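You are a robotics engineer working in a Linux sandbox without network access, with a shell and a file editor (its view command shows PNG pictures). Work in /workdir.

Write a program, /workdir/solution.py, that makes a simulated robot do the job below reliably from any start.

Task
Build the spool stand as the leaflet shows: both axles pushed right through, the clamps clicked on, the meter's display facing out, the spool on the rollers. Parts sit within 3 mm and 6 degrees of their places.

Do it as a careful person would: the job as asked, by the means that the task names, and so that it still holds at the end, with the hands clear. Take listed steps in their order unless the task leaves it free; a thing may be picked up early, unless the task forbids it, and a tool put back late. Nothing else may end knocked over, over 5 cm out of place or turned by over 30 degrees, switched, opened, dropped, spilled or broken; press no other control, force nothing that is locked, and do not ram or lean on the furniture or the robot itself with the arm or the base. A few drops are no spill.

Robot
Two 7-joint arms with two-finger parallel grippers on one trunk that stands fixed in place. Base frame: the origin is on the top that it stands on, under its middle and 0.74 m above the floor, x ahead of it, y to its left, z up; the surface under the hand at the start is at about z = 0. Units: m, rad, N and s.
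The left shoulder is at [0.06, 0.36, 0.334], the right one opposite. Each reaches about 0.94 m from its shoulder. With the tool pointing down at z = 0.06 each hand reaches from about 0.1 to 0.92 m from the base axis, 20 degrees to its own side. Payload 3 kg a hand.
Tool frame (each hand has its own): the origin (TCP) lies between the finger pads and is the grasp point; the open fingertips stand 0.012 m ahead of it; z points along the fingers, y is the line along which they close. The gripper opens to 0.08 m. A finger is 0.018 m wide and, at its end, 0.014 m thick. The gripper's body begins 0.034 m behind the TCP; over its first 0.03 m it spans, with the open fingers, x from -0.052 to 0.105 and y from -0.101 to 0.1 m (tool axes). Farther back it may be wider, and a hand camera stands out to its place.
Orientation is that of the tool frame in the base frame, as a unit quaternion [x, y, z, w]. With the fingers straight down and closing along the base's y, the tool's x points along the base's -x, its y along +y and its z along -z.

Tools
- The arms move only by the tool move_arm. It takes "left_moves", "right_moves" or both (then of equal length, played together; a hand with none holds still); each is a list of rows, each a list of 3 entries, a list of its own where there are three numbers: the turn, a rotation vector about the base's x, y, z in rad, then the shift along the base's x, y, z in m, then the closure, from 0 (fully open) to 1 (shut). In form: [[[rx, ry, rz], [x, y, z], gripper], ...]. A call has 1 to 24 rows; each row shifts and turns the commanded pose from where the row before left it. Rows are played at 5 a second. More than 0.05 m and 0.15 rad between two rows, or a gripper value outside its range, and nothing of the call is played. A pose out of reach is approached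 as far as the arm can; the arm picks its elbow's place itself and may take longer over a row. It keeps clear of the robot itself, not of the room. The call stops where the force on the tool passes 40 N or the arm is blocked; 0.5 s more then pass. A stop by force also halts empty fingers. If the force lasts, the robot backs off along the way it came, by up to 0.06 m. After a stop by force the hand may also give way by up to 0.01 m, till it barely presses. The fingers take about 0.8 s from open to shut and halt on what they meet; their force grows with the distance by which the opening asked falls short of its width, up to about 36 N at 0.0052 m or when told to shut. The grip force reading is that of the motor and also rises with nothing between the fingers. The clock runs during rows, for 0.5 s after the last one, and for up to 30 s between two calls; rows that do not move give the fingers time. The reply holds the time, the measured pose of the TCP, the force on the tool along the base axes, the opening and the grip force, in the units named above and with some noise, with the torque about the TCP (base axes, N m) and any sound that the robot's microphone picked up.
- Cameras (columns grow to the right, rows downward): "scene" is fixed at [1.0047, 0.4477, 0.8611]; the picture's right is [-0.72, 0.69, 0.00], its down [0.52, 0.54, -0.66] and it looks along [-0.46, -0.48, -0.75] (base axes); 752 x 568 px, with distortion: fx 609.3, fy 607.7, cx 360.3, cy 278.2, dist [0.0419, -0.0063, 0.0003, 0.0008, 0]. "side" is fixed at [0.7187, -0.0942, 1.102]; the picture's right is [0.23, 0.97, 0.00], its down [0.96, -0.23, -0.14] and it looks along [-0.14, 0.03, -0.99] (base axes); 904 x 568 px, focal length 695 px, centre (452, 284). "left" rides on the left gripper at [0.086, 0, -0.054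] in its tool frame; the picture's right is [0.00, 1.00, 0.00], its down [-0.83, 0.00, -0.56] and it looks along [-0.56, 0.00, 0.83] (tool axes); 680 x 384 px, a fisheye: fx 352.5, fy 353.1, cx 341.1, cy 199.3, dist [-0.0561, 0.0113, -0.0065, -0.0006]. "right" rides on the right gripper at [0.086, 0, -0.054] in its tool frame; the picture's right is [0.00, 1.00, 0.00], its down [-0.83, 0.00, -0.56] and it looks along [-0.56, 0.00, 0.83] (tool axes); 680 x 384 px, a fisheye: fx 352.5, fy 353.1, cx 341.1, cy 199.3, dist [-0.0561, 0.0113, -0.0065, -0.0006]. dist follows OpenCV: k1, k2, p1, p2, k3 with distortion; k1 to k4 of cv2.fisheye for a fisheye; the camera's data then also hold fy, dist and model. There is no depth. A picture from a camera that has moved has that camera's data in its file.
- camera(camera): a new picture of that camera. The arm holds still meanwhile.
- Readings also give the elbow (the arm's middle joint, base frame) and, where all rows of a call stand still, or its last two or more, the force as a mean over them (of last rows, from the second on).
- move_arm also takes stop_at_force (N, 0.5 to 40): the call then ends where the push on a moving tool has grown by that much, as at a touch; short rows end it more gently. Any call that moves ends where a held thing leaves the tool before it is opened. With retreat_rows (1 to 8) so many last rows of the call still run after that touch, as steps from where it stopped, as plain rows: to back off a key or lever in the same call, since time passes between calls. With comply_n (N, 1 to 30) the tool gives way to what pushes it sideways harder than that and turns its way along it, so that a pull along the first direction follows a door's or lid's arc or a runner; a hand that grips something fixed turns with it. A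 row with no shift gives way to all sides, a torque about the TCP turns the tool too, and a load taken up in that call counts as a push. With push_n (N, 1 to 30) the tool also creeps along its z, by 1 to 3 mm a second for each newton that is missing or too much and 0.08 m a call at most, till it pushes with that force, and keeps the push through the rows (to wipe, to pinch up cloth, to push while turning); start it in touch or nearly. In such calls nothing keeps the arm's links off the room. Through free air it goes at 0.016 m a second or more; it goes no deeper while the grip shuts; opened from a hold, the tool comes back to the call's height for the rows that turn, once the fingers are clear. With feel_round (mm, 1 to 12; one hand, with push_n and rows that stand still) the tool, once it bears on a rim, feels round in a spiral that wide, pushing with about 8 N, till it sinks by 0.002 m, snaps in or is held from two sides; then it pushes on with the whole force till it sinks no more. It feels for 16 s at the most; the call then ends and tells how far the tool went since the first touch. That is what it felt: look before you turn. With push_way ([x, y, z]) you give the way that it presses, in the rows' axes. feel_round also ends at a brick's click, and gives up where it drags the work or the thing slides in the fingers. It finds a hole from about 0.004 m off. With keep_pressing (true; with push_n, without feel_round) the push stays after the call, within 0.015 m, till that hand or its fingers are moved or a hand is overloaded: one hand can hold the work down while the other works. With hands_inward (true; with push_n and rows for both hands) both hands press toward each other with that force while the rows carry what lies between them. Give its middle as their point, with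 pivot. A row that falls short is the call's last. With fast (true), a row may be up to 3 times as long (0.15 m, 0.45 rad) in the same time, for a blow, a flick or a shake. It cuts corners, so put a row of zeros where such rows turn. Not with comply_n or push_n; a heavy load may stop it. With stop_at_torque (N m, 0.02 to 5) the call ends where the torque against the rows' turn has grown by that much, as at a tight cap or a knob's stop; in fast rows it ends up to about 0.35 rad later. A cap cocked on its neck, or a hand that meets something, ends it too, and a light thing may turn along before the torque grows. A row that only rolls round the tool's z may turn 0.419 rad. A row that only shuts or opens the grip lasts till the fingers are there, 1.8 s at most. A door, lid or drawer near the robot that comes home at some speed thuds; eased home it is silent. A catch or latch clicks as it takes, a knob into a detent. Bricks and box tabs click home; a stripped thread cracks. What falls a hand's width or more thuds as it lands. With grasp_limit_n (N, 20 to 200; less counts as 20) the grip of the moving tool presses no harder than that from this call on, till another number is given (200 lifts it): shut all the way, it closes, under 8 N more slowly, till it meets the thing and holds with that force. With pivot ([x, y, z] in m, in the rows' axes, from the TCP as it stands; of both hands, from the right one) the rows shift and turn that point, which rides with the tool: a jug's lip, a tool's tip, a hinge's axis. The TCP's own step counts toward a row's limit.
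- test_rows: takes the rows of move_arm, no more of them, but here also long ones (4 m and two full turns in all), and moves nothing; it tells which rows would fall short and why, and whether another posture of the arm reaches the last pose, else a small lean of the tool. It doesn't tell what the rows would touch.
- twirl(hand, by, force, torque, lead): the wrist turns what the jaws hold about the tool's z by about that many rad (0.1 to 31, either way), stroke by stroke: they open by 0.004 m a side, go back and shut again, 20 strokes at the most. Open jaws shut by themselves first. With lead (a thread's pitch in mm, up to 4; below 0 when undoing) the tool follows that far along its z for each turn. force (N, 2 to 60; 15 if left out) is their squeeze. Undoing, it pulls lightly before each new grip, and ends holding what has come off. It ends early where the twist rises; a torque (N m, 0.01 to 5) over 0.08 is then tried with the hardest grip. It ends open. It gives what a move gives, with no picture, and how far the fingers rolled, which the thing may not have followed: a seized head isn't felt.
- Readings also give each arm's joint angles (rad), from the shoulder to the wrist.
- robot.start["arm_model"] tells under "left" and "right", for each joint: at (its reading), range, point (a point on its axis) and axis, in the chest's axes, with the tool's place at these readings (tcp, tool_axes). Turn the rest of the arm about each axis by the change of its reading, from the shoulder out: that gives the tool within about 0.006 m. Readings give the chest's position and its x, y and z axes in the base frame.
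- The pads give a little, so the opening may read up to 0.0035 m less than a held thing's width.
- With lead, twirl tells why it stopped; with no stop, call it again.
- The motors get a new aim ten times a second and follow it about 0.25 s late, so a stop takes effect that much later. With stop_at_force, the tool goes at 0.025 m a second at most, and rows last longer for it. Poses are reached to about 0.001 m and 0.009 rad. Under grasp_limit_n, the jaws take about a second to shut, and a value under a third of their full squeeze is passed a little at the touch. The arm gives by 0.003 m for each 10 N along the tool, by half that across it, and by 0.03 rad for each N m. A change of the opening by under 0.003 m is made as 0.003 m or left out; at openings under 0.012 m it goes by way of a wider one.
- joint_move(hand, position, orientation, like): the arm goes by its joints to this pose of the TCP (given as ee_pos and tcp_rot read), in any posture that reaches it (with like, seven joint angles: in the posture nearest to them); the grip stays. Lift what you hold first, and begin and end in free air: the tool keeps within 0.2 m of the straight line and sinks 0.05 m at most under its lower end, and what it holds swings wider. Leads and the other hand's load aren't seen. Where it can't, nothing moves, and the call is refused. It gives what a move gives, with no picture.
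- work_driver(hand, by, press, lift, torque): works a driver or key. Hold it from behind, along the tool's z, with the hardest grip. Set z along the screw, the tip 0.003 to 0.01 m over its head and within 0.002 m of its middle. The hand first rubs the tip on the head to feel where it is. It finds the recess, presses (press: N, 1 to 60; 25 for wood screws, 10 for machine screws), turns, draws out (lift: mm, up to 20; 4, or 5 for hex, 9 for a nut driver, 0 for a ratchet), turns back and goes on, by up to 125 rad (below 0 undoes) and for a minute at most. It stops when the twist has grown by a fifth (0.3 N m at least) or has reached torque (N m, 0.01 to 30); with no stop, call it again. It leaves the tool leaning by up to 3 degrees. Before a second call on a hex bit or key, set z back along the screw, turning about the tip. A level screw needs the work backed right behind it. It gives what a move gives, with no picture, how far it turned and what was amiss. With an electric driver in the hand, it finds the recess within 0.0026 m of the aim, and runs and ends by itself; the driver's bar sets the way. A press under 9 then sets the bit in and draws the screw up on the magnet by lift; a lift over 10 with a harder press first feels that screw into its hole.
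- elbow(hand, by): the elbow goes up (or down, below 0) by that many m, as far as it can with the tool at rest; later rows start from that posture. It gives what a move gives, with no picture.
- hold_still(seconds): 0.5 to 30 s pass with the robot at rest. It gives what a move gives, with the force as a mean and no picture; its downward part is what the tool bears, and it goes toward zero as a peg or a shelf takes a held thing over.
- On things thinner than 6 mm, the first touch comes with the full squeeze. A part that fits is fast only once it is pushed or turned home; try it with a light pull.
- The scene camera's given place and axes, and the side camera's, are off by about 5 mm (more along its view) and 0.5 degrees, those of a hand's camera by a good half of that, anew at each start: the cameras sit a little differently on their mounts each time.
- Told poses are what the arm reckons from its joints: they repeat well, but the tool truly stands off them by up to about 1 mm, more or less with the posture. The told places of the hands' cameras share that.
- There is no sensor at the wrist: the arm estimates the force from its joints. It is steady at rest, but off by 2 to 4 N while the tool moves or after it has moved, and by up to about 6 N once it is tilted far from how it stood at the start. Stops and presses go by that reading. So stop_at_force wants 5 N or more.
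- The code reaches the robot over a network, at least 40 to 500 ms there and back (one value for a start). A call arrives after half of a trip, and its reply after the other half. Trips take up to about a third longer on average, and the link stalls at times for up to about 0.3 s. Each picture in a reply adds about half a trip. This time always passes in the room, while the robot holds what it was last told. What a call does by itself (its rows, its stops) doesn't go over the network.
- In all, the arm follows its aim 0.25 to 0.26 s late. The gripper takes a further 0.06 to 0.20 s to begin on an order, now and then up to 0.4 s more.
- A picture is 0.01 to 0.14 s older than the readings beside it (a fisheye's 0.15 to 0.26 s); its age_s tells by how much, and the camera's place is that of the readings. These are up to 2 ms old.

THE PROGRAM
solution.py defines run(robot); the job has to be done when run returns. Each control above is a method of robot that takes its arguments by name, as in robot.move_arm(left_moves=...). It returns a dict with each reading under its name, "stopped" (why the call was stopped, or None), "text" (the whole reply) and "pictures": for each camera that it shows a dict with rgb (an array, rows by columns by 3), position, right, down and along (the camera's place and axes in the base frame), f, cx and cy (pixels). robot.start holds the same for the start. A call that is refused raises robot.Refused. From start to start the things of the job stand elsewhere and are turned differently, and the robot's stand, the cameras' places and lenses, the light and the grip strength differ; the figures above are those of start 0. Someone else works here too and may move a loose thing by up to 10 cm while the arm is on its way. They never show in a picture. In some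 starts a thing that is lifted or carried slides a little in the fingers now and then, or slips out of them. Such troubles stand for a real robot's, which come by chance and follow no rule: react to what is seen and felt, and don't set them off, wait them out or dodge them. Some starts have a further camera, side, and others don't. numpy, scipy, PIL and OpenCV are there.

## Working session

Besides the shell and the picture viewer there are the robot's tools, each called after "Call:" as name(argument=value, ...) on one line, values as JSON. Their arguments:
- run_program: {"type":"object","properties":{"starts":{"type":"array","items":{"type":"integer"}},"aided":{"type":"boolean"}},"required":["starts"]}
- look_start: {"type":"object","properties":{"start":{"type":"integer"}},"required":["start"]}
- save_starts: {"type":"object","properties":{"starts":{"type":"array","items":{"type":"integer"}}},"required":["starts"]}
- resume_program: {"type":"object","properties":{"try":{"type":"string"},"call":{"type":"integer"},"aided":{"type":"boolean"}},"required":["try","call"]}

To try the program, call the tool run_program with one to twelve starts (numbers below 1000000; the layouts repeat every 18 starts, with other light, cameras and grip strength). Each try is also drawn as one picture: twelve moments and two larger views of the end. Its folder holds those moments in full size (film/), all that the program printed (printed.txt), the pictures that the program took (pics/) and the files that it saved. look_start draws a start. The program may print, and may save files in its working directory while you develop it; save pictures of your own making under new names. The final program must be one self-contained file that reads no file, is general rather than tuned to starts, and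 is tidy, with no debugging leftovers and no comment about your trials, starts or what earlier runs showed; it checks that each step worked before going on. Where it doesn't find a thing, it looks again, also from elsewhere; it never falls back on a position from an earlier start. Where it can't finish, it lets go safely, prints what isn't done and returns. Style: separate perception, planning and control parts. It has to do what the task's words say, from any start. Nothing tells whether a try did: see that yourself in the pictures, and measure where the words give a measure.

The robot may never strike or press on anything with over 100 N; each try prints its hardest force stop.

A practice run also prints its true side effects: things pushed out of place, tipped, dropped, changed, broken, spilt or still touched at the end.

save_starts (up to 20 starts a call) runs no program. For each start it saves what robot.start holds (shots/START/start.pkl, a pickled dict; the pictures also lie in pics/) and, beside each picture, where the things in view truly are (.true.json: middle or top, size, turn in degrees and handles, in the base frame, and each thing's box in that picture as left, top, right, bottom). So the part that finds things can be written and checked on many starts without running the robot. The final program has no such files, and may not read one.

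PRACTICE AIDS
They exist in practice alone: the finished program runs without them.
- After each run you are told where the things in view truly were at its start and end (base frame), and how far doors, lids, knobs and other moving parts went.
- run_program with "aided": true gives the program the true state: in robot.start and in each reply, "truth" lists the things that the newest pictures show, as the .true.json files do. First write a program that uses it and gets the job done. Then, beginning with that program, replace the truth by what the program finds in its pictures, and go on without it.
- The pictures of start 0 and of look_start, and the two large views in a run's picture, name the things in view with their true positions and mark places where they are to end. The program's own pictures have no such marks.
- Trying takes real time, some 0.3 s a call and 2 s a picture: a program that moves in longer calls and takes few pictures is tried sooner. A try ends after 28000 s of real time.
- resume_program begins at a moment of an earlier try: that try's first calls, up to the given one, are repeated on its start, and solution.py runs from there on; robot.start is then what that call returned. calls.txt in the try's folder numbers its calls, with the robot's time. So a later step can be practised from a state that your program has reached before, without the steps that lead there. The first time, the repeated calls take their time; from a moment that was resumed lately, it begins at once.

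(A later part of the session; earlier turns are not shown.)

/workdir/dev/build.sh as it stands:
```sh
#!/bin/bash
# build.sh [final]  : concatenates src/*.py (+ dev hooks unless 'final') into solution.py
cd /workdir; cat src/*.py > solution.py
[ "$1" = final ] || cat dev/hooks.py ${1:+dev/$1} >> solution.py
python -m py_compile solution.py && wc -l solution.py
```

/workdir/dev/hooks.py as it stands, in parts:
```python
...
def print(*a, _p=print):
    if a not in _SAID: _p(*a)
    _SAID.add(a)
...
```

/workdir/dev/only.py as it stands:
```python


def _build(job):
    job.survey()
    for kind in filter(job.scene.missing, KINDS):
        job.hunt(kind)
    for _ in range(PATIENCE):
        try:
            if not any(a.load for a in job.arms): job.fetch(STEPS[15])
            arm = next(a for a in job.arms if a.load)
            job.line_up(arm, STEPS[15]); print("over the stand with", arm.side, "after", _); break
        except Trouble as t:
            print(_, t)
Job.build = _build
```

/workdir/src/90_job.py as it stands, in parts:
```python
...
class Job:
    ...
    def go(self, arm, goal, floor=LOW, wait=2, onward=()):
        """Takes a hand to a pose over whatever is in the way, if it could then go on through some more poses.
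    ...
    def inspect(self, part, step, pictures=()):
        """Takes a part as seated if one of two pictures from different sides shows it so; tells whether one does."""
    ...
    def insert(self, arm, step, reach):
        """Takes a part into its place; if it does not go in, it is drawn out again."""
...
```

Call:
run_program(starts=[52,34], aided=true)

```text
start 52: the program ran to its end; ended at 101 s after 54 calls; force stops 0; side effects: none; picture: runs/032_start52/film.png
truly, at the start (base frame, m): side cheek middle [0.816, -0.215, 0.027], turned -145.0 degrees; side cheek middle [0.702, -0.207, 0.027], turned 135.0 degrees; red bearing middle [0.675, -0.124, 0.019], turned 45.0 degrees; red bearing middle [0.632, -0.082, 0.019], turned 45.0 degrees; red bearing middle [0.625, -0.174, 0.019], turned 45.0 degrees; red bearing middle [0.583, -0.131, 0.019], turned 45.0 degrees; flanged roller middle [0.54, -0.216, 0.026], turned 45.0 degrees; knobbed axle middle [0.334, 0.224, 0.021], turned 45.0 degrees; flanged roller middle [0.491, -0.266, 0.026], turned 45.0 degrees; knobbed axle middle [0.292, 0.181, 0.021], turned 45.0 degrees; desiccant cartridge middle [0.569, -0.046, 0.022], turned 135.0 degrees; humidity meter middle [0.298, 0.359, 0.007], turned 139.0 degrees; filament guide middle [0.463, -0.152, 0.048], turned 135.0 degrees; sample spool middle [0.134, 0.163, 0.08], turned -89.0 degrees; bearing clamp middle [0.637, -0.36, 0.022], turned 135.0 degrees; bearing clamp middle [0.593, -0.317, 0.022], turned 135.0 degrees
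truly, at the end (base frame, m): side cheek middle [0.816, -0.215, 0.027], turned -145.0 degrees; side cheek middle [0.702, -0.207, 0.027], turned 135.0 degrees; red bearing middle [0.675, -0.124, 0.019], turned 45.0 degrees; red bearing middle [0.632, -0.082, 0.019], turned 45.0 degrees; red bearing middle [0.625, -0.174, 0.019], turned 45.0 degrees; red bearing middle [0.583, -0.131, 0.019], turned 45.0 degrees; flanged roller middle [0.54, -0.216, 0.026], turned 45.0 degrees; knobbed axle middle [0.334, 0.224, 0.021], turned 45.0 degrees; flanged roller middle [0.491, -0.266, 0.026], turned 45.0 degrees; knobbed axle middle [0.292, 0.181, 0.021], turned 45.0 degrees; desiccant cartridge middle [0.569, -0.046, 0.022], turned 135.0 degrees; humidity meter middle [0.298, 0.359, 0.007], turned 139.0 degrees; filament guide middle [0.463, -0.152, 0.048], turned 135.0 degrees; sample spool middle [0.244, 0.035, 0.078], turned 60.0 degrees; bearing clamp middle [0.637, -0.36, 0.022], turned 135.0 degrees; bearing clamp middle [0.593, -0.317, 0.022], turned 135.0 degrees
over the stand with right after 0
calls 54 pics 11 cpu 31

start 34: the program ran to its end; ended at 109 s after 56 calls; force stops 0; side effects: none; picture: runs/032_start34/film.png
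truly, at the start (base frame, m): side cheek middle [0.816, -0.215, 0.027], turned -145.0 degrees; side cheek middle [0.702, -0.207, 0.027], turned 135.0 degrees; red bearing middle [0.675, -0.124, 0.019], turned 45.0 degrees; red bearing middle [0.632, -0.082, 0.019], turned 45.0 degrees; red bearing middle [0.625, -0.174, 0.019], turned 45.0 degrees; red bearing middle [0.583, -0.131, 0.019], turned 45.0 degrees; flanged roller middle [0.54, -0.216, 0.026], turned 45.0 degrees; knobbed axle middle [0.334, 0.224, 0.021], turned 45.0 degrees; flanged roller middle [0.491, -0.266, 0.026], turned 45.0 degrees; knobbed axle middle [0.292, 0.181, 0.021], turned 45.0 degrees; desiccant cartridge middle [0.569, -0.046, 0.022], turned 135.0 degrees; humidity meter middle [0.298, 0.359, 0.007], turned 139.0 degrees; filament guide middle [0.463, -0.152, 0.048], turned 135.0 degrees; sample spool middle [0.134, 0.163, 0.08], turned -89.0 degrees; bearing clamp middle [0.637, -0.36, 0.022], turned 135.0 degrees; bearing clamp middle [0.593, -0.317, 0.022], turned 135.0 degrees
truly, at the end (base frame, m): side cheek middle [0.816, -0.215, 0.027], turned -145.0 degrees; side cheek middle [0.702, -0.207, 0.027], turned 135.0 degrees; red bearing middle [0.675, -0.124, 0.019], turned 45.0 degrees; red bearing middle [0.632, -0.082, 0.019], turned 45.0 degrees; red bearing middle [0.625, -0.174, 0.019], turned 45.0 degrees; red bearing middle [0.583, -0.131, 0.019], turned 45.0 degrees; flanged roller middle [0.54, -0.216, 0.026], turned 45.0 degrees; knobbed axle middle [0.334, 0.224, 0.021], turned 45.0 degrees; flanged roller middle [0.491, -0.266, 0.026], turned 45.0 degrees; knobbed axle middle [0.292, 0.181, 0.021], turned 45.0 degrees; desiccant cartridge middle [0.569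, -0.046, 0.022], turned 135.0 degrees; humidity meter middle [0.298, 0.359, 0.007], turned 139.0 degrees; filament guide middle [0.463, -0.152, 0.048], turned 135.0 degrees; sample spool middle [0.233, 0.047, 0.078], turned 75.0 degrees; bearing clamp middle [0.637, -0.36, 0.022], turned 135.0 degrees; bearing clamp middle [0.593, -0.317, 0.022], turned 135.0 degrees
over the stand with right after 0
calls 56 pics 11 cpu 33
```

```bash
cd /workdir && dev/build.sh
cat > dev/verdict.py <<'EOF'
"""verdict.py runs/..: end state of aided runs against the seats (from the last truth of each thing)"""
import sys; sys.path.insert(0,'/workdir/dev')
from load import *
for name in sys.argv[1:]:
    name=name.rstrip('/').split('/')[-1]
    print(name,' | '.join(l.strip()[:70] for l in open(f'/workdir/runs/{name}/printed.txt')))
EOF
```

```text
2220 solution.py
```

Call:
run_program(starts=[60,61,62,63,64,65,66,67,68,69,70,71], aided=true)

```text
start 60: the program ran to its end; ended at 1393 s after 660 calls; force stops 0; side effects: none; picture: runs/033_start60/film.png
truly, at the start (base frame, m): side cheek middle [0.624, -0.448, 0.027], turned 5.0 degrees; side cheek middle [0.55, -0.343, 0.027], turned 90.0 degrees; red bearing middle [0.589, -0.265, 0.019], turned 0.0 degrees; red bearing middle [0.589, -0.205, 0.019], turned 0.0 degrees; red bearing middle [0.519, -0.265, 0.019], turned 0.0 degrees; red bearing middle [0.519, -0.205, 0.019], turned 0.0 degrees; flanged roller middle [0.429, -0.235, 0.026], turned 0.0 degrees; knobbed axle middle [0.594, 0.222, 0.021], turned 0.0 degrees; flanged roller middle [0.359, -0.235, 0.026], turned 0.0 degrees; knobbed axle middle [0.534, 0.222, 0.021], turned 0.0 degrees; desiccant cartridge middle [0.57, -0.135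, 0.022], turned 90.0 degrees; humidity meter middle [0.5, 0.46, 0.016], turned -58.0 degrees; filament guide middle [0.42, -0.135, 0.048], turned 90.0 degrees; sample spool middle [0.41, 0.32, 0.08], turned -3.0 degrees; bearing clamp middle [0.395, -0.405, 0.022], turned 90.0 degrees; bearing clamp middle [0.395, -0.343, 0.022], turned 90.0 degrees
truly, at the end (base frame, m): side cheek middle [0.5, -0.046, 0.036], turned -90.0 degrees; side cheek middle [0.5, 0.026, 0.036], turned 90.0 degrees; red bearing middle [0.54, -0.046, 0.052], turned 0.0 degrees; red bearing middle [0.541, 0.026, 0.052], turned 0.0 degrees; red bearing middle [0.459, -0.046, 0.052], turned 0.0 degrees; red bearing middle [0.46, 0.026, 0.052], turned -1.0 degrees; flanged roller middle [0.459, -0.01, 0.051], turned -1.0 degrees; knobbed axle middle [0.541, -0.006, 0.051], turned -1.0 degrees; flanged roller middle [0.541, -0.01, 0.051], turned -180.0 degrees; knobbed axle middle [0.46, -0.006, 0.051], turned -1.0 degrees; desiccant cartridge middle [0.5, -0.01, 0.032], turned 90.0 degrees; humidity meter middle [0.583, -0.01, 0.034], turned 90.0 degrees; filament guide middle [0.415, -0.01, 0.058], turned 90.0 degrees; sample spool middle [0.5, -0.009, 0.122], turned 0.0 degrees; bearing clamp middle [0.5, -0.046, 0.058], turned 90.0 degrees; bearing clamp middle [0.5, 0.026, 0.058], turned 90.0 degrees
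axle: the axle did not go in
meter: the right hand missed the meter
meter: the meter is not where it was
meter: the meter has slid in the hand
spool: the spool slipped out of the hand
calls 660 pics 117 cpu 230

start 61: the program ran to its end; ended at 988 s after 524 calls; force stops 0; side effects: none; picture: runs/033_start61/film.png
truly, at the start (base frame, m): side cheek middle [0.55, -0.405, 0.027], turned 90.0 degrees; side cheek middle [0.55, -0.343, 0.027], turned 90.0 degrees; red bearing middle [0.589, -0.265, 0.019], turned 0.0 degrees; red bearing middle [0.589, -0.205, 0.019], turned 0.0 degrees; red bearing middle [0.519, -0.265, 0.019], turned 0.0 degrees; red bearing middle [0.519, -0.205, 0.019], turned 0.0 degrees; flanged roller middle [0.429, -0.235, 0.026], turned 0.0 degrees; knobbed axle middle [0.595, 0.221, 0.021], turned 0.0 degrees; flanged roller middle [0.359, -0.235, 0.026], turned 0.0 degrees; knobbed axle middle [0.535, 0.221, 0.021], turned 0.0 degrees; desiccant cartridge middle [0.57, -0.135, 0.022], turned 90.0 degrees; humidity meter middle [0.62, 0.355, 0.024], turned -16.0 degrees; filament guide middle [0.42, -0.135, 0.048], turned 90.0 degrees; sample spool middle [0.41, 0.32, 0.08], turned -140.0 degrees; bearing clamp middle [0.395, -0.405, 0.022], turned 90.0 degrees; bearing clamp middle [0.395, -0.343, 0.022], turned 90.0 degrees
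truly, at the end (base frame, m): side cheek middle [0.5, -0.046, 0.036], turned 90.0 degrees; side cheek middle [0.5, 0.026, 0.036], turned 90.0 degrees; red bearing middle [0.541, -0.047, 0.052], turned 1.0 degrees; red bearing middle [0.54, 0.025, 0.052], turned 0.0 degrees; red bearing middle [0.46, -0.047, 0.052], turned 0.0 degrees; red bearing middle [0.459, 0.026, 0.052], turned 0.0 degrees; flanged roller middle [0.459, -0.011, 0.051], turned 0.0 degrees; knobbed axle middle [0.54, -0.007, 0.051], turned 1.0 degrees; flanged roller middle [0.541, -0.01, 0.051], turned 0.0 degrees; knobbed axle middle [0.46, -0.006, 0.051], turned 0.0 degrees; desiccant cartridge middle [0.5, -0.01, 0.032], turned 90.0 degrees; humidity meter middle [0.583, -0.01, 0.034], turned 90.0 degrees; filament guide middle [0.415, -0.01, 0.058], turned 90.0 degrees; sample spool middle [0.5, -0.009, 0.122], turned 1.0 degrees; bearing clamp middle [0.5, -0.046, 0.058], turned 90.0 degrees; bearing clamp middle [0.5, 0.026, 0.058], turned 90.0 degrees
cartridge: the cartridge is not where it was
calls 524 pics 99 cpu 165

start 62: the program ran to its end; ended at 1073 s after 502 calls; force stops 0; side effects: none; picture: runs/033_start62/film.png
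truly, at the start (base frame, m): side cheek middle [0.55, -0.405, 0.027], turned 90.0 degrees; side cheek middle [0.55, -0.343, 0.027], turned 90.0 degrees; red bearing middle [0.589, -0.265, 0.019], turned 0.0 degrees; red bearing middle [0.589, -0.205, 0.019], turned 0.0 degrees; red bearing middle [0.519, -0.265, 0.019], turned 0.0 degrees; red bearing middle [0.519, -0.205, 0.019], turned 0.0 degrees; flanged roller middle [0.429, -0.235, 0.026], turned 0.0 degrees; knobbed axle middle [0.594, 0.222, 0.021], turned 0.0 degrees; flanged roller middle [0.359, -0.235, 0.026], turned 0.0 degrees; knobbed axle middle [0.534, 0.222, 0.021], turned 0.0 degrees; desiccant cartridge middle [0.57, -0.135, 0.022], turned 90.0 degrees; humidity meter middle [0.63, 0.393, 0.024], turned -139.0 degrees; filament guide middle [0.42, -0.135, 0.048], turned 90.0 degrees; sample spool middle [0.41, 0.32, 0.08], turned -139.0 degrees; bearing clamp middle [0.395, -0.405, 0.022], turned 90.0 degrees; bearing clamp middle [0.395, -0.343, 0.022], turned 90.0 degrees
truly, at the end (base frame, m): side cheek middle [0.5, -0.046, 0.036], turned 90.0 degrees; side cheek middle [0.5, 0.026, 0.036], turned 90.0 degrees; red bearing middle [0.54, -0.046, 0.052], turned 0.0 degrees; red bearing middle [0.54, 0.026, 0.052], turned 0.0 degrees; red bearing middle [0.459, -0.046, 0.052], turned 0.0 degrees; red bearing middle [0.46, 0.026, 0.052], turned 0.0 degrees; flanged roller middle [0.459, -0.01, 0.051], turned -2.0 degrees; knobbed axle middle [0.54, -0.006, 0.051], turned 0.0 degrees; flanged roller middle [0.541, -0.01, 0.051], turned 180.0 degrees; knobbed axle middle [0.46, -0.006, 0.051], turned -2.0 degrees; desiccant cartridge middle [0.5, -0.01, 0.032], turned 90.0 degrees;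 humidity meter middle [0.583, -0.01, 0.034], turned 90.0 degrees; filament guide middle [0.415, -0.01, 0.058], turned 90.0 degrees; sample spool middle [0.5, -0.01, 0.122], turned 1.0 degrees; bearing clamp middle [0.5, -0.046, 0.058], turned 90.0 degrees; bearing clamp middle [0.5, 0.026, 0.058], turned 90.0 degrees
meter: the meter slipped out of the hand
calls 502 pics 100 cpu 166

start 63: the program ran to its end; ended at 860 s after 460 calls; force stops 0; side effects: none; picture: runs/033_start63/film.png
truly, at the start (base frame, m): side cheek middle [0.55, -0.405, 0.027], turned 90.0 degrees; side cheek middle [0.623, -0.258, 0.027], turned -3.0 degrees; red bearing middle [0.589, -0.265, 0.019], turned 0.0 degrees; red bearing middle [0.589, -0.205, 0.019], turned 0.0 degrees; red bearing middle [0.519, -0.265, 0.019], turned 0.0 degrees; red bearing middle [0.519, -0.205, 0.019], turned 0.0 degrees; flanged roller middle [0.429, -0.235, 0.026], turned 0.0 degrees; knobbed axle middle [0.594, 0.222, 0.021], turned 0.0 degrees; flanged roller middle [0.359, -0.235, 0.026], turned 0.0 degrees; knobbed axle middle [0.534, 0.222, 0.021], turned 0.0 degrees; desiccant cartridge middle [0.57, -0.135, 0.022], turned 90.0 degrees; humidity meter middle [0.602, 0.425, 0.024], turned 68.0 degrees; filament guide middle [0.42, -0.135, 0.048], turned 90.0 degrees; sample spool middle [0.41, 0.32, 0.08], turned -134.0 degrees; bearing clamp middle [0.395, -0.405, 0.022], turned 90.0 degrees; bearing clamp middle [0.395, -0.343, 0.022], turned 90.0 degrees
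truly, at the end (base frame, m): side cheek middle [0.5, -0.047, 0.036], turned 90.0 degrees; side cheek middle [0.5, 0.025, 0.036], turned 90.0 degrees; red bearing middle [0.54, -0.047, 0.052], turned 0.0 degrees; red bearing middle [0.54, 0.025, 0.052], turned 0.0 degrees; red bearing middle [0.459, -0.048, 0.052], turned 0.0 degrees; red bearing middle [0.459, 0.025, 0.052], turned 0.0 degrees; flanged roller middle [0.459, -0.011, 0.051], turned 180.0 degrees; knobbed axle middle [0.54, -0.007, 0.051], turned -180.0 degrees; flanged roller middle [0.54, -0.011, 0.051], turned 0.0 degrees; knobbed axle middle [0.459, -0.007, 0.051], turned 0.0 degrees; desiccant cartridge middle [0.5, -0.011, 0.032], turned 90.0 degrees; humidity meter middle [0.583, -0.011, 0.034], turned 91.0 degrees; filament guide middle [0.415, -0.012, 0.058], turned 90.0 degrees; sample spool middle [0.5, -0.011, 0.122], turned 0.0 degrees; bearing clamp middle [0.5, -0.047, 0.058], turned 91.0 degrees; bearing clamp middle [0.5, 0.025, 0.058], turned 91.0 degrees
calls 460 pics 91 cpu 138

start 64: the program ran to its end; ended at 1139 s after 575 calls; force stops 0; side effects: none; picture: runs/033_start64/film.png
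truly, at the start (base frame, m): side cheek middle [0.55, -0.405, 0.027], turned 90.0 degrees; side cheek middle [0.55, -0.343, 0.027], turned 90.0 degrees; red bearing middle [0.589, -0.265, 0.019], turned 0.0 degrees; red bearing middle [0.589, -0.205, 0.019], turned 0.0 degrees; red bearing middle [0.519, -0.265, 0.019], turned 0.0 degrees; red bearing middle [0.519, -0.205, 0.019], turned 0.0 degrees; flanged roller middle [0.429, -0.235, 0.026], turned 0.0 degrees; knobbed axle middle [0.595, 0.221, 0.021], turned 0.0 degrees; flanged roller middle [0.359, -0.235, 0.026], turned 0.0 degrees; knobbed axle middle [0.535, 0.221, 0.021], turned 0.0 degrees; desiccant cartridge middle [0.57, -0.135, 0.022], turned 90.0 degrees; humidity meter middle [0.564, 0.455, 0.007], turned 175.0 degrees; filament guide middle [0.42, -0.135, 0.048], turned 90.0 degrees; sample spool middle [0.41, 0.32, 0.08], turned -142.0 degrees; bearing clamp middle [0.395, -0.405, 0.022], turned 90.0 degrees; bearing clamp middle [0.395, -0.343, 0.022], turned 90.0 degrees
truly, at the end (base frame, m): side cheek middle [0.5, -0.047, 0.036], turned 90.0 degrees; side cheek middle [0.499, 0.025, 0.036], turned 90.0 degrees; red bearing middle [0.54, -0.047, 0.052], turned 1.0 degrees; red bearing middle [0.54, 0.025, 0.052], turned 1.0 degrees; red bearing middle [0.459, -0.047, 0.052], turned 0.0 degrees; red bearing middle [0.459, 0.025, 0.052], turned 0.0 degrees; flanged roller middle [0.459, -0.011, 0.051], turned 0.0 degrees; knobbed axle middle [0.54, -0.007, 0.051], turned 180.0 degrees; flanged roller middle [0.54, -0.011, 0.051], turned 0.0 degrees; knobbed axle middle [0.459, -0.007, 0.051], turned 0.0 degrees; desiccant cartridge middle [0.5, -0.01, 0.032], turned 90.0 degrees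; humidity meter middle [0.583, -0.01, 0.034], turned 90.0 degrees; filament guide middle [0.415, -0.011, 0.058], turned 91.0 degrees; sample spool middle [0.5, -0.01, 0.122], turned 0.0 degrees; bearing clamp middle [0.5, -0.047, 0.058], turned 90.0 degrees; bearing clamp middle [0.499, 0.025, 0.058], turned 90.0 degrees
roller: the roller did not go in
meter: the meter has slid in the hand
calls 575 pics 98 cpu 232

start 65: the program ran to its end; ended at 798 s after 454 calls; force stops 0; side effects: none; picture: runs/033_start65/film.png
truly, at the start (base frame, m): side cheek middle [0.55, -0.505, 0.027], turned 90.0 degrees; side cheek middle [0.55, -0.443, 0.027], turned 90.0 degrees; red bearing middle [0.589, -0.365, 0.019], turned 0.0 degrees; red bearing middle [0.589, -0.305, 0.019], turned 0.0 degrees; red bearing middle [0.519, -0.365, 0.019], turned 0.0 degrees; red bearing middle [0.519, -0.305, 0.019], turned 0.0 degrees; flanged roller middle [0.429, -0.335, 0.026], turned 0.0 degrees; knobbed axle middle [0.594, 0.122, 0.021], turned 0.0 degrees; flanged roller middle [0.359, -0.335, 0.026], turned 0.0 degrees; knobbed axle middle [0.534, 0.122, 0.021], turned 0.0 degrees; desiccant cartridge middle [0.57, -0.235, 0.022], turned 90.0 degrees; humidity meter middle [0.633, 0.249, 0.024], turned -145.0 degrees; filament guide middle [0.42, -0.235, 0.048], turned 90.0 degrees; sample spool middle [0.41, 0.22, 0.08], turned -140.0 degrees; bearing clamp middle [0.395, -0.505, 0.022], turned 90.0 degrees; bearing clamp middle [0.395, -0.443, 0.022], turned 90.0 degrees
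truly, at the end (base frame, m): side cheek middle [0.5, -0.146, 0.036], turned 90.0 degrees; side cheek middle [0.5, -0.074, 0.036], turned 90.0 degrees; red bearing middle [0.541, -0.146, 0.052], turned 0.0 degrees; red bearing middle [0.541, -0.074, 0.052], turned 0.0 degrees; red bearing middle [0.46, -0.146, 0.052], turned -179.0 degrees; red bearing middle [0.46, -0.074, 0.052], turned 0.0 degrees; flanged roller middle [0.46, -0.109, 0.051], turned -1.0 degrees; knobbed axle middle [0.541, -0.106, 0.051], turned 0.0 degrees; flanged roller middle [0.541, -0.11, 0.051], turned 180.0 degrees; knobbed axle middle [0.46, -0.106, 0.051], turned 0.0 degrees; desiccant cartridge middle [0.5, -0.11, 0.032], turned 90.0 degrees; humidity meter middle [0.583, -0.11, 0.034], turned 91.0 degrees; filament guide middle [0.415, -0.11, 0.058], turned 90.0 degrees; sample spool middle [0.5, -0.11, 0.122], turned 0.0 degrees; bearing clamp middle [0.5, -0.146, 0.058], turned 90.0 degrees; bearing clamp middle [0.5, -0.074, 0.058], turned 90.0 degrees
calls 454 pics 89 cpu 141

start 66: the program ran to its end; ended at 852 s after 463 calls; force stops 0; side effects: none; picture: runs/033_start66/film.png
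truly, at the start (base frame, m): side cheek middle [0.55, -0.405, 0.027], turned 90.0 degrees; side cheek middle [0.55, -0.343, 0.027], turned 90.0 degrees; red bearing middle [0.589, -0.265, 0.019], turned 0.0 degrees; red bearing middle [0.589, -0.205, 0.019], turned 0.0 degrees; red bearing middle [0.519, -0.265, 0.019], turned 0.0 degrees; red bearing middle [0.519, -0.205, 0.019], turned 0.0 degrees; flanged roller middle [0.429, -0.235, 0.026], turned 0.0 degrees; knobbed axle middle [0.595, 0.221, 0.021], turned 0.0 degrees; flanged roller middle [0.359, -0.235, 0.026], turned 0.0 degrees; knobbed axle middle [0.535, 0.221, 0.021], turned 0.0 degrees; desiccant cartridge middle [0.57, -0.135, 0.022], turned 90.0 degrees; humidity meter middle [0.527, 0.487, 0.016], turned -168.0 degrees; filament guide middle [0.42, -0.135, 0.048], turned 90.0 degrees; sample spool middle [0.41, 0.32, 0.08], turned -149.0 degrees; bearing clamp middle [0.395, -0.405, 0.022], turned 90.0 degrees; bearing clamp middle [0.395, -0.343, 0.022], turned 90.0 degrees
truly, at the end (base frame, m): side cheek middle [0.5, -0.046, 0.036], turned 90.0 degrees; side cheek middle [0.5, 0.026, 0.036], turned 90.0 degrees; red bearing middle [0.541, -0.046, 0.052], turned 0.0 degrees; red bearing middle [0.54, 0.026, 0.052], turned -1.0 degrees; red bearing middle [0.46, -0.046, 0.052], turned 0.0 degrees; red bearing middle [0.459, 0.026, 0.052], turned 0.0 degrees; flanged roller middle [0.459, -0.01, 0.051], turned 1.0 degrees; knobbed axle middle [0.541, -0.006, 0.051], turned 0.0 degrees; flanged roller middle [0.541, -0.01, 0.051], turned 0.0 degrees; knobbed axle middle [0.46, -0.006, 0.051], turned 0.0 degrees; desiccant cartridge middle [0.5, -0.01, 0.032], turned 90.0 degrees;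 humidity meter middle [0.583, -0.01, 0.034], turned 90.0 degrees; filament guide middle [0.415, -0.01, 0.058], turned 90.0 degrees; sample spool middle [0.5, -0.01, 0.122], turned 0.0 degrees; bearing clamp middle [0.5, -0.046, 0.058], turned 90.0 degrees; bearing clamp middle [0.5, 0.026, 0.058], turned 90.0 degrees
calls 463 pics 90 cpu 146

start 67: the program ran to its end; ended at 843 s after 485 calls; force stops 0; side effects: none; picture: runs/033_start67/film.png
truly, at the start (base frame, m): side cheek middle [0.55, -0.405, 0.027], turned 90.0 degrees; side cheek middle [0.55, -0.343, 0.027], turned 90.0 degrees; red bearing middle [0.589, -0.265, 0.019], turned 0.0 degrees; red bearing middle [0.589, -0.205, 0.019], turned 0.0 degrees; red bearing middle [0.519, -0.265, 0.019], turned 0.0 degrees; red bearing middle [0.519, -0.205, 0.019], turned 0.0 degrees; flanged roller middle [0.429, -0.235, 0.026], turned 0.0 degrees; knobbed axle middle [0.594, 0.222, 0.021], turned 0.0 degrees; flanged roller middle [0.359, -0.235, 0.026], turned 0.0 degrees; knobbed axle middle [0.534, 0.222, 0.021], turned 0.0 degrees; desiccant cartridge middle [0.57, -0.135, 0.022], turned 90.0 degrees; humidity meter middle [0.604, 0.371, 0.024], turned 31.0 degrees; filament guide middle [0.42, -0.135, 0.048], turned 90.0 degrees; sample spool middle [0.41, 0.32, 0.08], turned -141.0 degrees; bearing clamp middle [0.395, -0.405, 0.022], turned 90.0 degrees; bearing clamp middle [0.395, -0.343, 0.022], turned 90.0 degrees
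truly, at the end (base frame, m): side cheek middle [0.5, -0.046, 0.036], turned 90.0 degrees; side cheek middle [0.5, 0.026, 0.036], turned 90.0 degrees; red bearing middle [0.54, -0.046, 0.052], turned 0.0 degrees; red bearing middle [0.541, 0.026, 0.052], turned 0.0 degrees; red bearing middle [0.46, -0.046, 0.052], turned -1.0 degrees; red bearing middle [0.46, 0.026, 0.052], turned 0.0 degrees; flanged roller middle [0.459, -0.01, 0.051], turned -1.0 degrees; knobbed axle middle [0.541, -0.006, 0.051], turned 0.0 degrees; flanged roller middle [0.541, -0.01, 0.051], turned 0.0 degrees; knobbed axle middle [0.46, -0.006, 0.051], turned -1.0 degrees; desiccant cartridge middle [0.5, -0.01, 0.032], turned 90.0 degrees; humidity meter middle [0.583, -0.01, 0.034], turned 90.0 degrees; filament guide middle [0.415, -0.01, 0.058], turned 90.0 degrees; sample spool middle [0.5, -0.01, 0.122], turned 0.0 degrees; bearing clamp middle [0.5, -0.046, 0.058], turned 90.0 degrees; bearing clamp middle [0.5, 0.026, 0.058], turned 90.0 degrees
meter: the meter slipped out of the hand
calls 485 pics 100 cpu 144

start 68: the program ran to its end; ended at 752 s after 454 calls; force stops 0; side effects: none; picture: runs/033_start68/film.png
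truly, at the start (base frame, m): side cheek middle [0.55, -0.405, 0.027], turned 90.0 degrees; side cheek middle [0.55, -0.343, 0.027], turned 90.0 degrees; red bearing middle [0.589, -0.265, 0.019], turned 0.0 degrees; red bearing middle [0.589, -0.205, 0.019], turned 0.0 degrees; red bearing middle [0.519, -0.265, 0.019], turned 0.0 degrees; red bearing middle [0.519, -0.205, 0.019], turned 0.0 degrees; flanged roller middle [0.429, -0.235, 0.026], turned 0.0 degrees; knobbed axle middle [0.594, 0.222, 0.021], turned 0.0 degrees; flanged roller middle [0.359, -0.235, 0.026], turned 0.0 degrees; knobbed axle middle [0.534, 0.222, 0.021], turned 0.0 degrees; desiccant cartridge middle [0.57, -0.135, 0.022], turned 90.0 degrees; humidity meter middle [0.568, 0.476, 0.016], turned 154.0 degrees; filament guide middle [0.42, -0.135, 0.048], turned 90.0 degrees; sample spool middle [0.41, 0.32, 0.08], turned -149.0 degrees; bearing clamp middle [0.395, -0.405, 0.022], turned 90.0 degrees; bearing clamp middle [0.395, -0.343, 0.022], turned 90.0 degrees
truly, at the end (base frame, m): side cheek middle [0.5, -0.046, 0.036], turned 90.0 degrees; side cheek middle [0.501, 0.026, 0.036], turned 90.0 degrees; red bearing middle [0.541, -0.046, 0.052], turned 0.0 degrees; red bearing middle [0.541, 0.026, 0.052], turned 0.0 degrees; red bearing middle [0.46, -0.046, 0.052], turned 0.0 degrees; red bearing middle [0.46, 0.026, 0.052], turned 0.0 degrees; flanged roller middle [0.46, -0.01, 0.051], turned 179.0 degrees; knobbed axle middle [0.541, -0.006, 0.051], turned 0.0 degrees; flanged roller middle [0.541, -0.01, 0.051], turned -1.0 degrees; knobbed axle middle [0.46, -0.006, 0.051], turned 0.0 degrees; desiccant cartridge middle [0.5, -0.01, 0.032], turned 90.0 degrees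; humidity meter middle [0.583, -0.01, 0.034], turned 90.0 degrees; filament guide middle [0.415, -0.01, 0.058], turned 90.0 degrees; sample spool middle [0.5, -0.01, 0.122], turned 0.0 degrees; bearing clamp middle [0.5, -0.046, 0.058], turned 90.0 degrees; bearing clamp middle [0.501, 0.026, 0.058], turned 90.0 degrees
calls 454 pics 89 cpu 137

start 69: the program ran to its end; ended at 591 s after 461 calls; force stops 0; side effects: none; picture: runs/033_start69/film.png
truly, at the start (base frame, m): side cheek middle [0.55, -0.455, 0.027], turned 90.0 degrees; side cheek middle [0.55, -0.393, 0.027], turned 90.0 degrees; red bearing middle [0.589, -0.315, 0.019], turned 0.0 degrees; red bearing middle [0.589, -0.255, 0.019], turned 0.0 degrees; red bearing middle [0.519, -0.315, 0.019], turned 0.0 degrees; red bearing middle [0.519, -0.255, 0.019], turned 0.0 degrees; flanged roller middle [0.429, -0.285, 0.026], turned 0.0 degrees; knobbed axle middle [0.594, 0.172, 0.021], turned 0.0 degrees; flanged roller middle [0.359, -0.285, 0.026], turned 0.0 degrees; knobbed axle middle [0.534, 0.172, 0.021], turned 0.0 degrees; desiccant cartridge middle [0.57, -0.185, 0.022], turned 90.0 degrees; humidity meter middle [0.579, 0.346, 0.024], turned 37.0 degrees; filament guide middle [0.42, -0.185, 0.048], turned 90.0 degrees; sample spool middle [0.41, 0.27, 0.08], turned -142.0 degrees; bearing clamp middle [0.395, -0.455, 0.022], turned 90.0 degrees; bearing clamp middle [0.395, -0.393, 0.022], turned 90.0 degrees
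truly, at the end (base frame, m): side cheek middle [0.5, -0.096, 0.037], turned 90.0 degrees; side cheek middle [0.5, -0.024, 0.037], turned 90.0 degrees; red bearing middle [0.54, -0.096, 0.052], turned 0.0 degrees; red bearing middle [0.54, -0.024, 0.052], turned 0.0 degrees; red bearing middle [0.46, -0.096, 0.052], turned 0.0 degrees; red bearing middle [0.46, -0.024, 0.052], turned 0.0 degrees; flanged roller middle [0.46, -0.06, 0.051], turned 0.0 degrees; knobbed axle middle [0.594, 0.171, 0.021], turned 0.0 degrees; flanged roller middle [0.446, 0.094, 0.024], turned 20.0 degrees; knobbed axle middle [0.534, 0.171, 0.021], turned 0.0 degrees; desiccant cartridge middle [0.5, -0.06, 0.032], turned 90.0 degrees; humidity meter middle [0.579, 0.346, 0.024], turned 37.0 degrees; filament guide middle [0.42, -0.185, 0.048], turned 90.0 degrees; sample spool middle [0.41, 0.27, 0.08], turned -113.0 degrees; bearing clamp middle [0.395, -0.455, 0.022], turned 90.0 degrees; bearing clamp middle [0.395, -0.393, 0.022], turned 90.0 degrees
roller: the part does not stay put in the hand
Stopped: the roller could not be put in. Not done: roller, axle, axle, clamp, clamp, guide, meter, spool
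calls 461 pics 115 cpu 105

start 70: the program ran to its end; ended at 1154 s after 594 calls; force stops 0; side effects: none; picture: runs/033_start70/film.png
truly, at the start (base frame, m): side cheek middle [0.816, -0.215, 0.027], turned -145.0 degrees; side cheek middle [0.702, -0.207, 0.027], turned 135.0 degrees; red bearing middle [0.675, -0.124, 0.019], turned 45.0 degrees; red bearing middle [0.632, -0.082, 0.019], turned 45.0 degrees; red bearing middle [0.625, -0.174, 0.019], turned 45.0 degrees; red bearing middle [0.583, -0.131, 0.019], turned 45.0 degrees; flanged roller middle [0.54, -0.216, 0.026], turned 45.0 degrees; knobbed axle middle [0.334, 0.224, 0.021], turned 45.0 degrees; flanged roller middle [0.491, -0.266, 0.026], turned 45.0 degrees; knobbed axle middle [0.292, 0.181, 0.021], turned 45.0 degrees; desiccant cartridge middle [0.569, -0.046, 0.022], turned 135.0 degrees; humidity meter middle [0.298, 0.359, 0.007], turned 139.0 degrees; filament guide middle [0.463, -0.152, 0.048], turned 135.0 degrees; sample spool middle [0.134, 0.163, 0.08], turned -89.0 degrees; bearing clamp middle [0.637, -0.36, 0.022], turned 135.0 degrees; bearing clamp middle [0.593, -0.317, 0.022], turned 135.0 degrees
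truly, at the end (base frame, m): side cheek middle [0.457, -0.033, 0.036], turned 135.0 degrees; side cheek middle [0.406, 0.019, 0.036], turned 135.0 degrees; red bearing middle [0.486, -0.004, 0.052], turned 45.0 degrees; red bearing middle [0.434, 0.047, 0.052], turned 45.0 degrees; red bearing middle [0.429, -0.061, 0.052], turned 46.0 degrees; red bearing middle [0.377, -0.01, 0.052], turned 46.0 degrees; flanged roller middle [0.402, -0.036, 0.051], turned 45.0 degrees; knobbed axle middle [0.457, 0.025, 0.051], turned 45.0 degrees; flanged roller middle [0.46, 0.022, 0.051], turned -135.0 degrees; knobbed axle middle [0.4, -0.033, 0.051], turned 45.0 degrees; desiccant cartridge middle [0.431, -0.008, 0.032], turned 135.0 degrees; humidity meter middle [0.49, 0.051, 0.034], turned 135.0 degrees; filament guide middle [0.371, -0.067, 0.058], turned 135.0 degrees; sample spool middle [0.432, -0.008, 0.122], turned -135.0 degrees; bearing clamp middle [0.457, -0.033, 0.058], turned 135.0 degrees; bearing clamp middle [0.406, 0.019, 0.058], turned 135.0 degrees
clamp: the clamp did not go in
meter: the meter is not where it was
meter: the right arm was stopped in row 11 (right hand): the arm was blocked; the commanded pose is now the measured one
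meter: the meter has slid in the hand
meter: the right arm can't reach there
calls 594 pics 111 cpu 298

start 71: the program ran to its end; ended at 1226 s after 706 calls; force stops 0; side effects: none; picture: runs/033_start71/film.png
truly, at the start (base frame, m): side cheek middle [0.55, -0.405, 0.027], turned 90.0 degrees; side cheek middle [0.55, -0.343, 0.027], turned 90.0 degrees; red bearing middle [0.589, -0.265, 0.019], turned 0.0 degrees; red bearing middle [0.589, -0.205, 0.019], turned 0.0 degrees; red bearing middle [0.519, -0.265, 0.019], turned 0.0 degrees; red bearing middle [0.519, -0.205, 0.019], turned 0.0 degrees; flanged roller middle [0.429, -0.235, 0.026], turned 0.0 degrees; knobbed axle middle [0.594, 0.222, 0.021], turned 0.0 degrees; flanged roller middle [0.359, -0.235, 0.026], turned 0.0 degrees; knobbed axle middle [0.534, 0.222, 0.021], turned 0.0 degrees; desiccant cartridge middle [0.57, -0.135, 0.022], turned 90.0 degrees; humidity meter middle [0.525, 0.488, 0.016], turned -99.0 degrees; filament guide middle [0.42, -0.135, 0.048], turned 90.0 degrees; sample spool middle [0.41, 0.32, 0.08], turned -149.0 degrees; bearing clamp middle [0.395, -0.405, 0.022], turned 90.0 degrees; bearing clamp middle [0.395, -0.343, 0.022], turned 90.0 degrees
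truly, at the end (base frame, m): side cheek middle [0.5, -0.047, 0.036], turned 90.0 degrees; side cheek middle [0.499, 0.025, 0.036], turned 90.0 degrees; red bearing middle [0.54, -0.047, 0.052], turned 0.0 degrees; red bearing middle [0.54, 0.025, 0.052], turned 0.0 degrees; red bearing middle [0.459, -0.048, 0.052], turned 0.0 degrees; red bearing middle [0.459, 0.025, 0.052], turned 0.0 degrees; flanged roller middle [0.459, -0.012, 0.051], turned 0.0 degrees; knobbed axle middle [0.54, -0.006, 0.051], turned 0.0 degrees; flanged roller middle [0.36, -0.211, 0.026], turned 4.0 degrees; knobbed axle middle [0.459, -0.007, 0.051], turned 0.0 degrees; desiccant cartridge middle [0.5, -0.011, 0.032], turned 90.0 degrees; humidity meter middle [0.583, -0.01, 0.034], turned 90.0 degrees; filament guide middle [0.415, -0.011, 0.058], turned 91.0 degrees; sample spool middle [0.507, -0.012, 0.117], turned -180.0 degrees; bearing clamp middle [0.5, -0.047, 0.058], turned 90.0 degrees; bearing clamp middle [0.499, 0.025, 0.058], turned 91.0 degrees
bearing: the bearing slipped out of the hand
roller: the roller slipped out of the hand
spool: the spool does not sit in its place
Stopped: the spool could not be put in. Not done: spool
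calls 706 pics 133 cpu 207
```

```bash
cd /workdir && export OMP_NUM_THREADS=1 && python dev/story.py 033_start71 8 2>&1 | cut -c1-170 | head -24; echo; python dev/story.py 033_start69 8 2>&1 | cut -c1-170 | head -30
```

```text
   301 confirm roller 0.77 0.81 T[ 359 -235   26] y0 t90 e[ 0.9  2.3 -0.4]
   307 confirm roller 0.85 0.93 T[ 359 -235   26] y0 t90 e[ 0.1  1.  -0.2]
   311 grip r X24 spot(0, 0, 0) pose[   1.    1.    4.  119. -119.  -15.]
   313 trouble the roller slipped out of the hand
   316 seated roller 0.76  T[459 -11  51] y0 t90 e[80.7  0.9  3.6]
   316 misfit [2.8 0.3 0.6]

   246 confirm roller 0.80 0.95 T[ 359 -285   26] y0 t90 e[ 1.1  0.6 -0.2]
   249 confirm roller 0.88 0.93 T[ 359 -285   26] y0 t90 e[ 0.1  0.3 -0.5]
   256 grip r X24 spot(0, 0, 0) pose[ -1.  -0.   4. 119. 119.  16.]
   259 held roller 0.00  T[546 -68  95] y0 t90 e[0.1 0.3 0.6]
   262 held roller 0.00  T[545 -67  93] y0 t90 e[0.6 0.2 0.5]
   265 held roller 0.00  T[545 -67  93] y0 t90 e[0.6 0.2 0.5]
   268 held roller 0.00  T[545 -67  93] y0 t90 e[0.6 0.2 0.5]
   271 held roller 0.00  T[545 -67  93] y0 t90 e[0.6 0.2 0.5]
   271 trouble the part does not stay put in the hand
   274 held roller 0.00  T[545 -67  93] y0 t90 e[0.6 0.2 0.5]
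   277 held roller 0.00  T[545 -67  93] y0 t90 e[0.6 0.2 0.5]
   280 held roller 0.00  T[545 -67  93] y0 t90 e[0.6 0.2 0.4]
   283 held roller 0.00  T[545 -67  93] y0 t90 e[0.6 0.2 0.5]
   286 held roller 0.00  T[545 -67  93] y0 t90 e[0.6 0.2 0.5]
   286 trouble the part does not stay put in the hand
   289 held roller 0.00  T[545 -67  93] y0 t90 e[0.6 0.2 0.5]
   292 held roller 0.00  T[545 -67  93] y0 t90 e[0.6 0.2 0.5]
   295 held roller 0.00  T[545 -67  93] y0 t90 e[0.6 0.2 0.5]
   298 held roller 0.00  T[545 -67  93] y0 t90 e[0.6 0.2 0.5]
   301 held roller 0.00  T[545 -67  93] y0 t90 e[0.6 0.2 0.5]
   301 trouble the part does not stay put in the hand
   304 held roller 0.00  T[545 -67  93] y0 t90 e[0.6 0.2 0.5]
   307 held roller 0.00  T[545 -67  93] y0 t90 e[0.6 0.2 0.5]
   310 held roller 0.00  T[545 -67  93] y0 t90 e[0.6 0.2 0.5]
   313 held roller 0.00  T[545 -67  93] y0 t90 e[0.6 0.2 0.5]
   316 held roller 0.00  T[545 -67  93] y0 t90 e[0.6 0.2 0.5]
   316 trouble the part does not stay put in the hand
   319 held roller 0.00  T[545 -67  93] y0 t90 e[0.6 0.2 0.5]
   322 held roller 0.00  T[545 -67  93] y0 t90 e[0.6 0.2 0.5]
   325 held roller 0.00  T[545 -67  93] y0 t90 e[0.6 0.2 0.5]
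```

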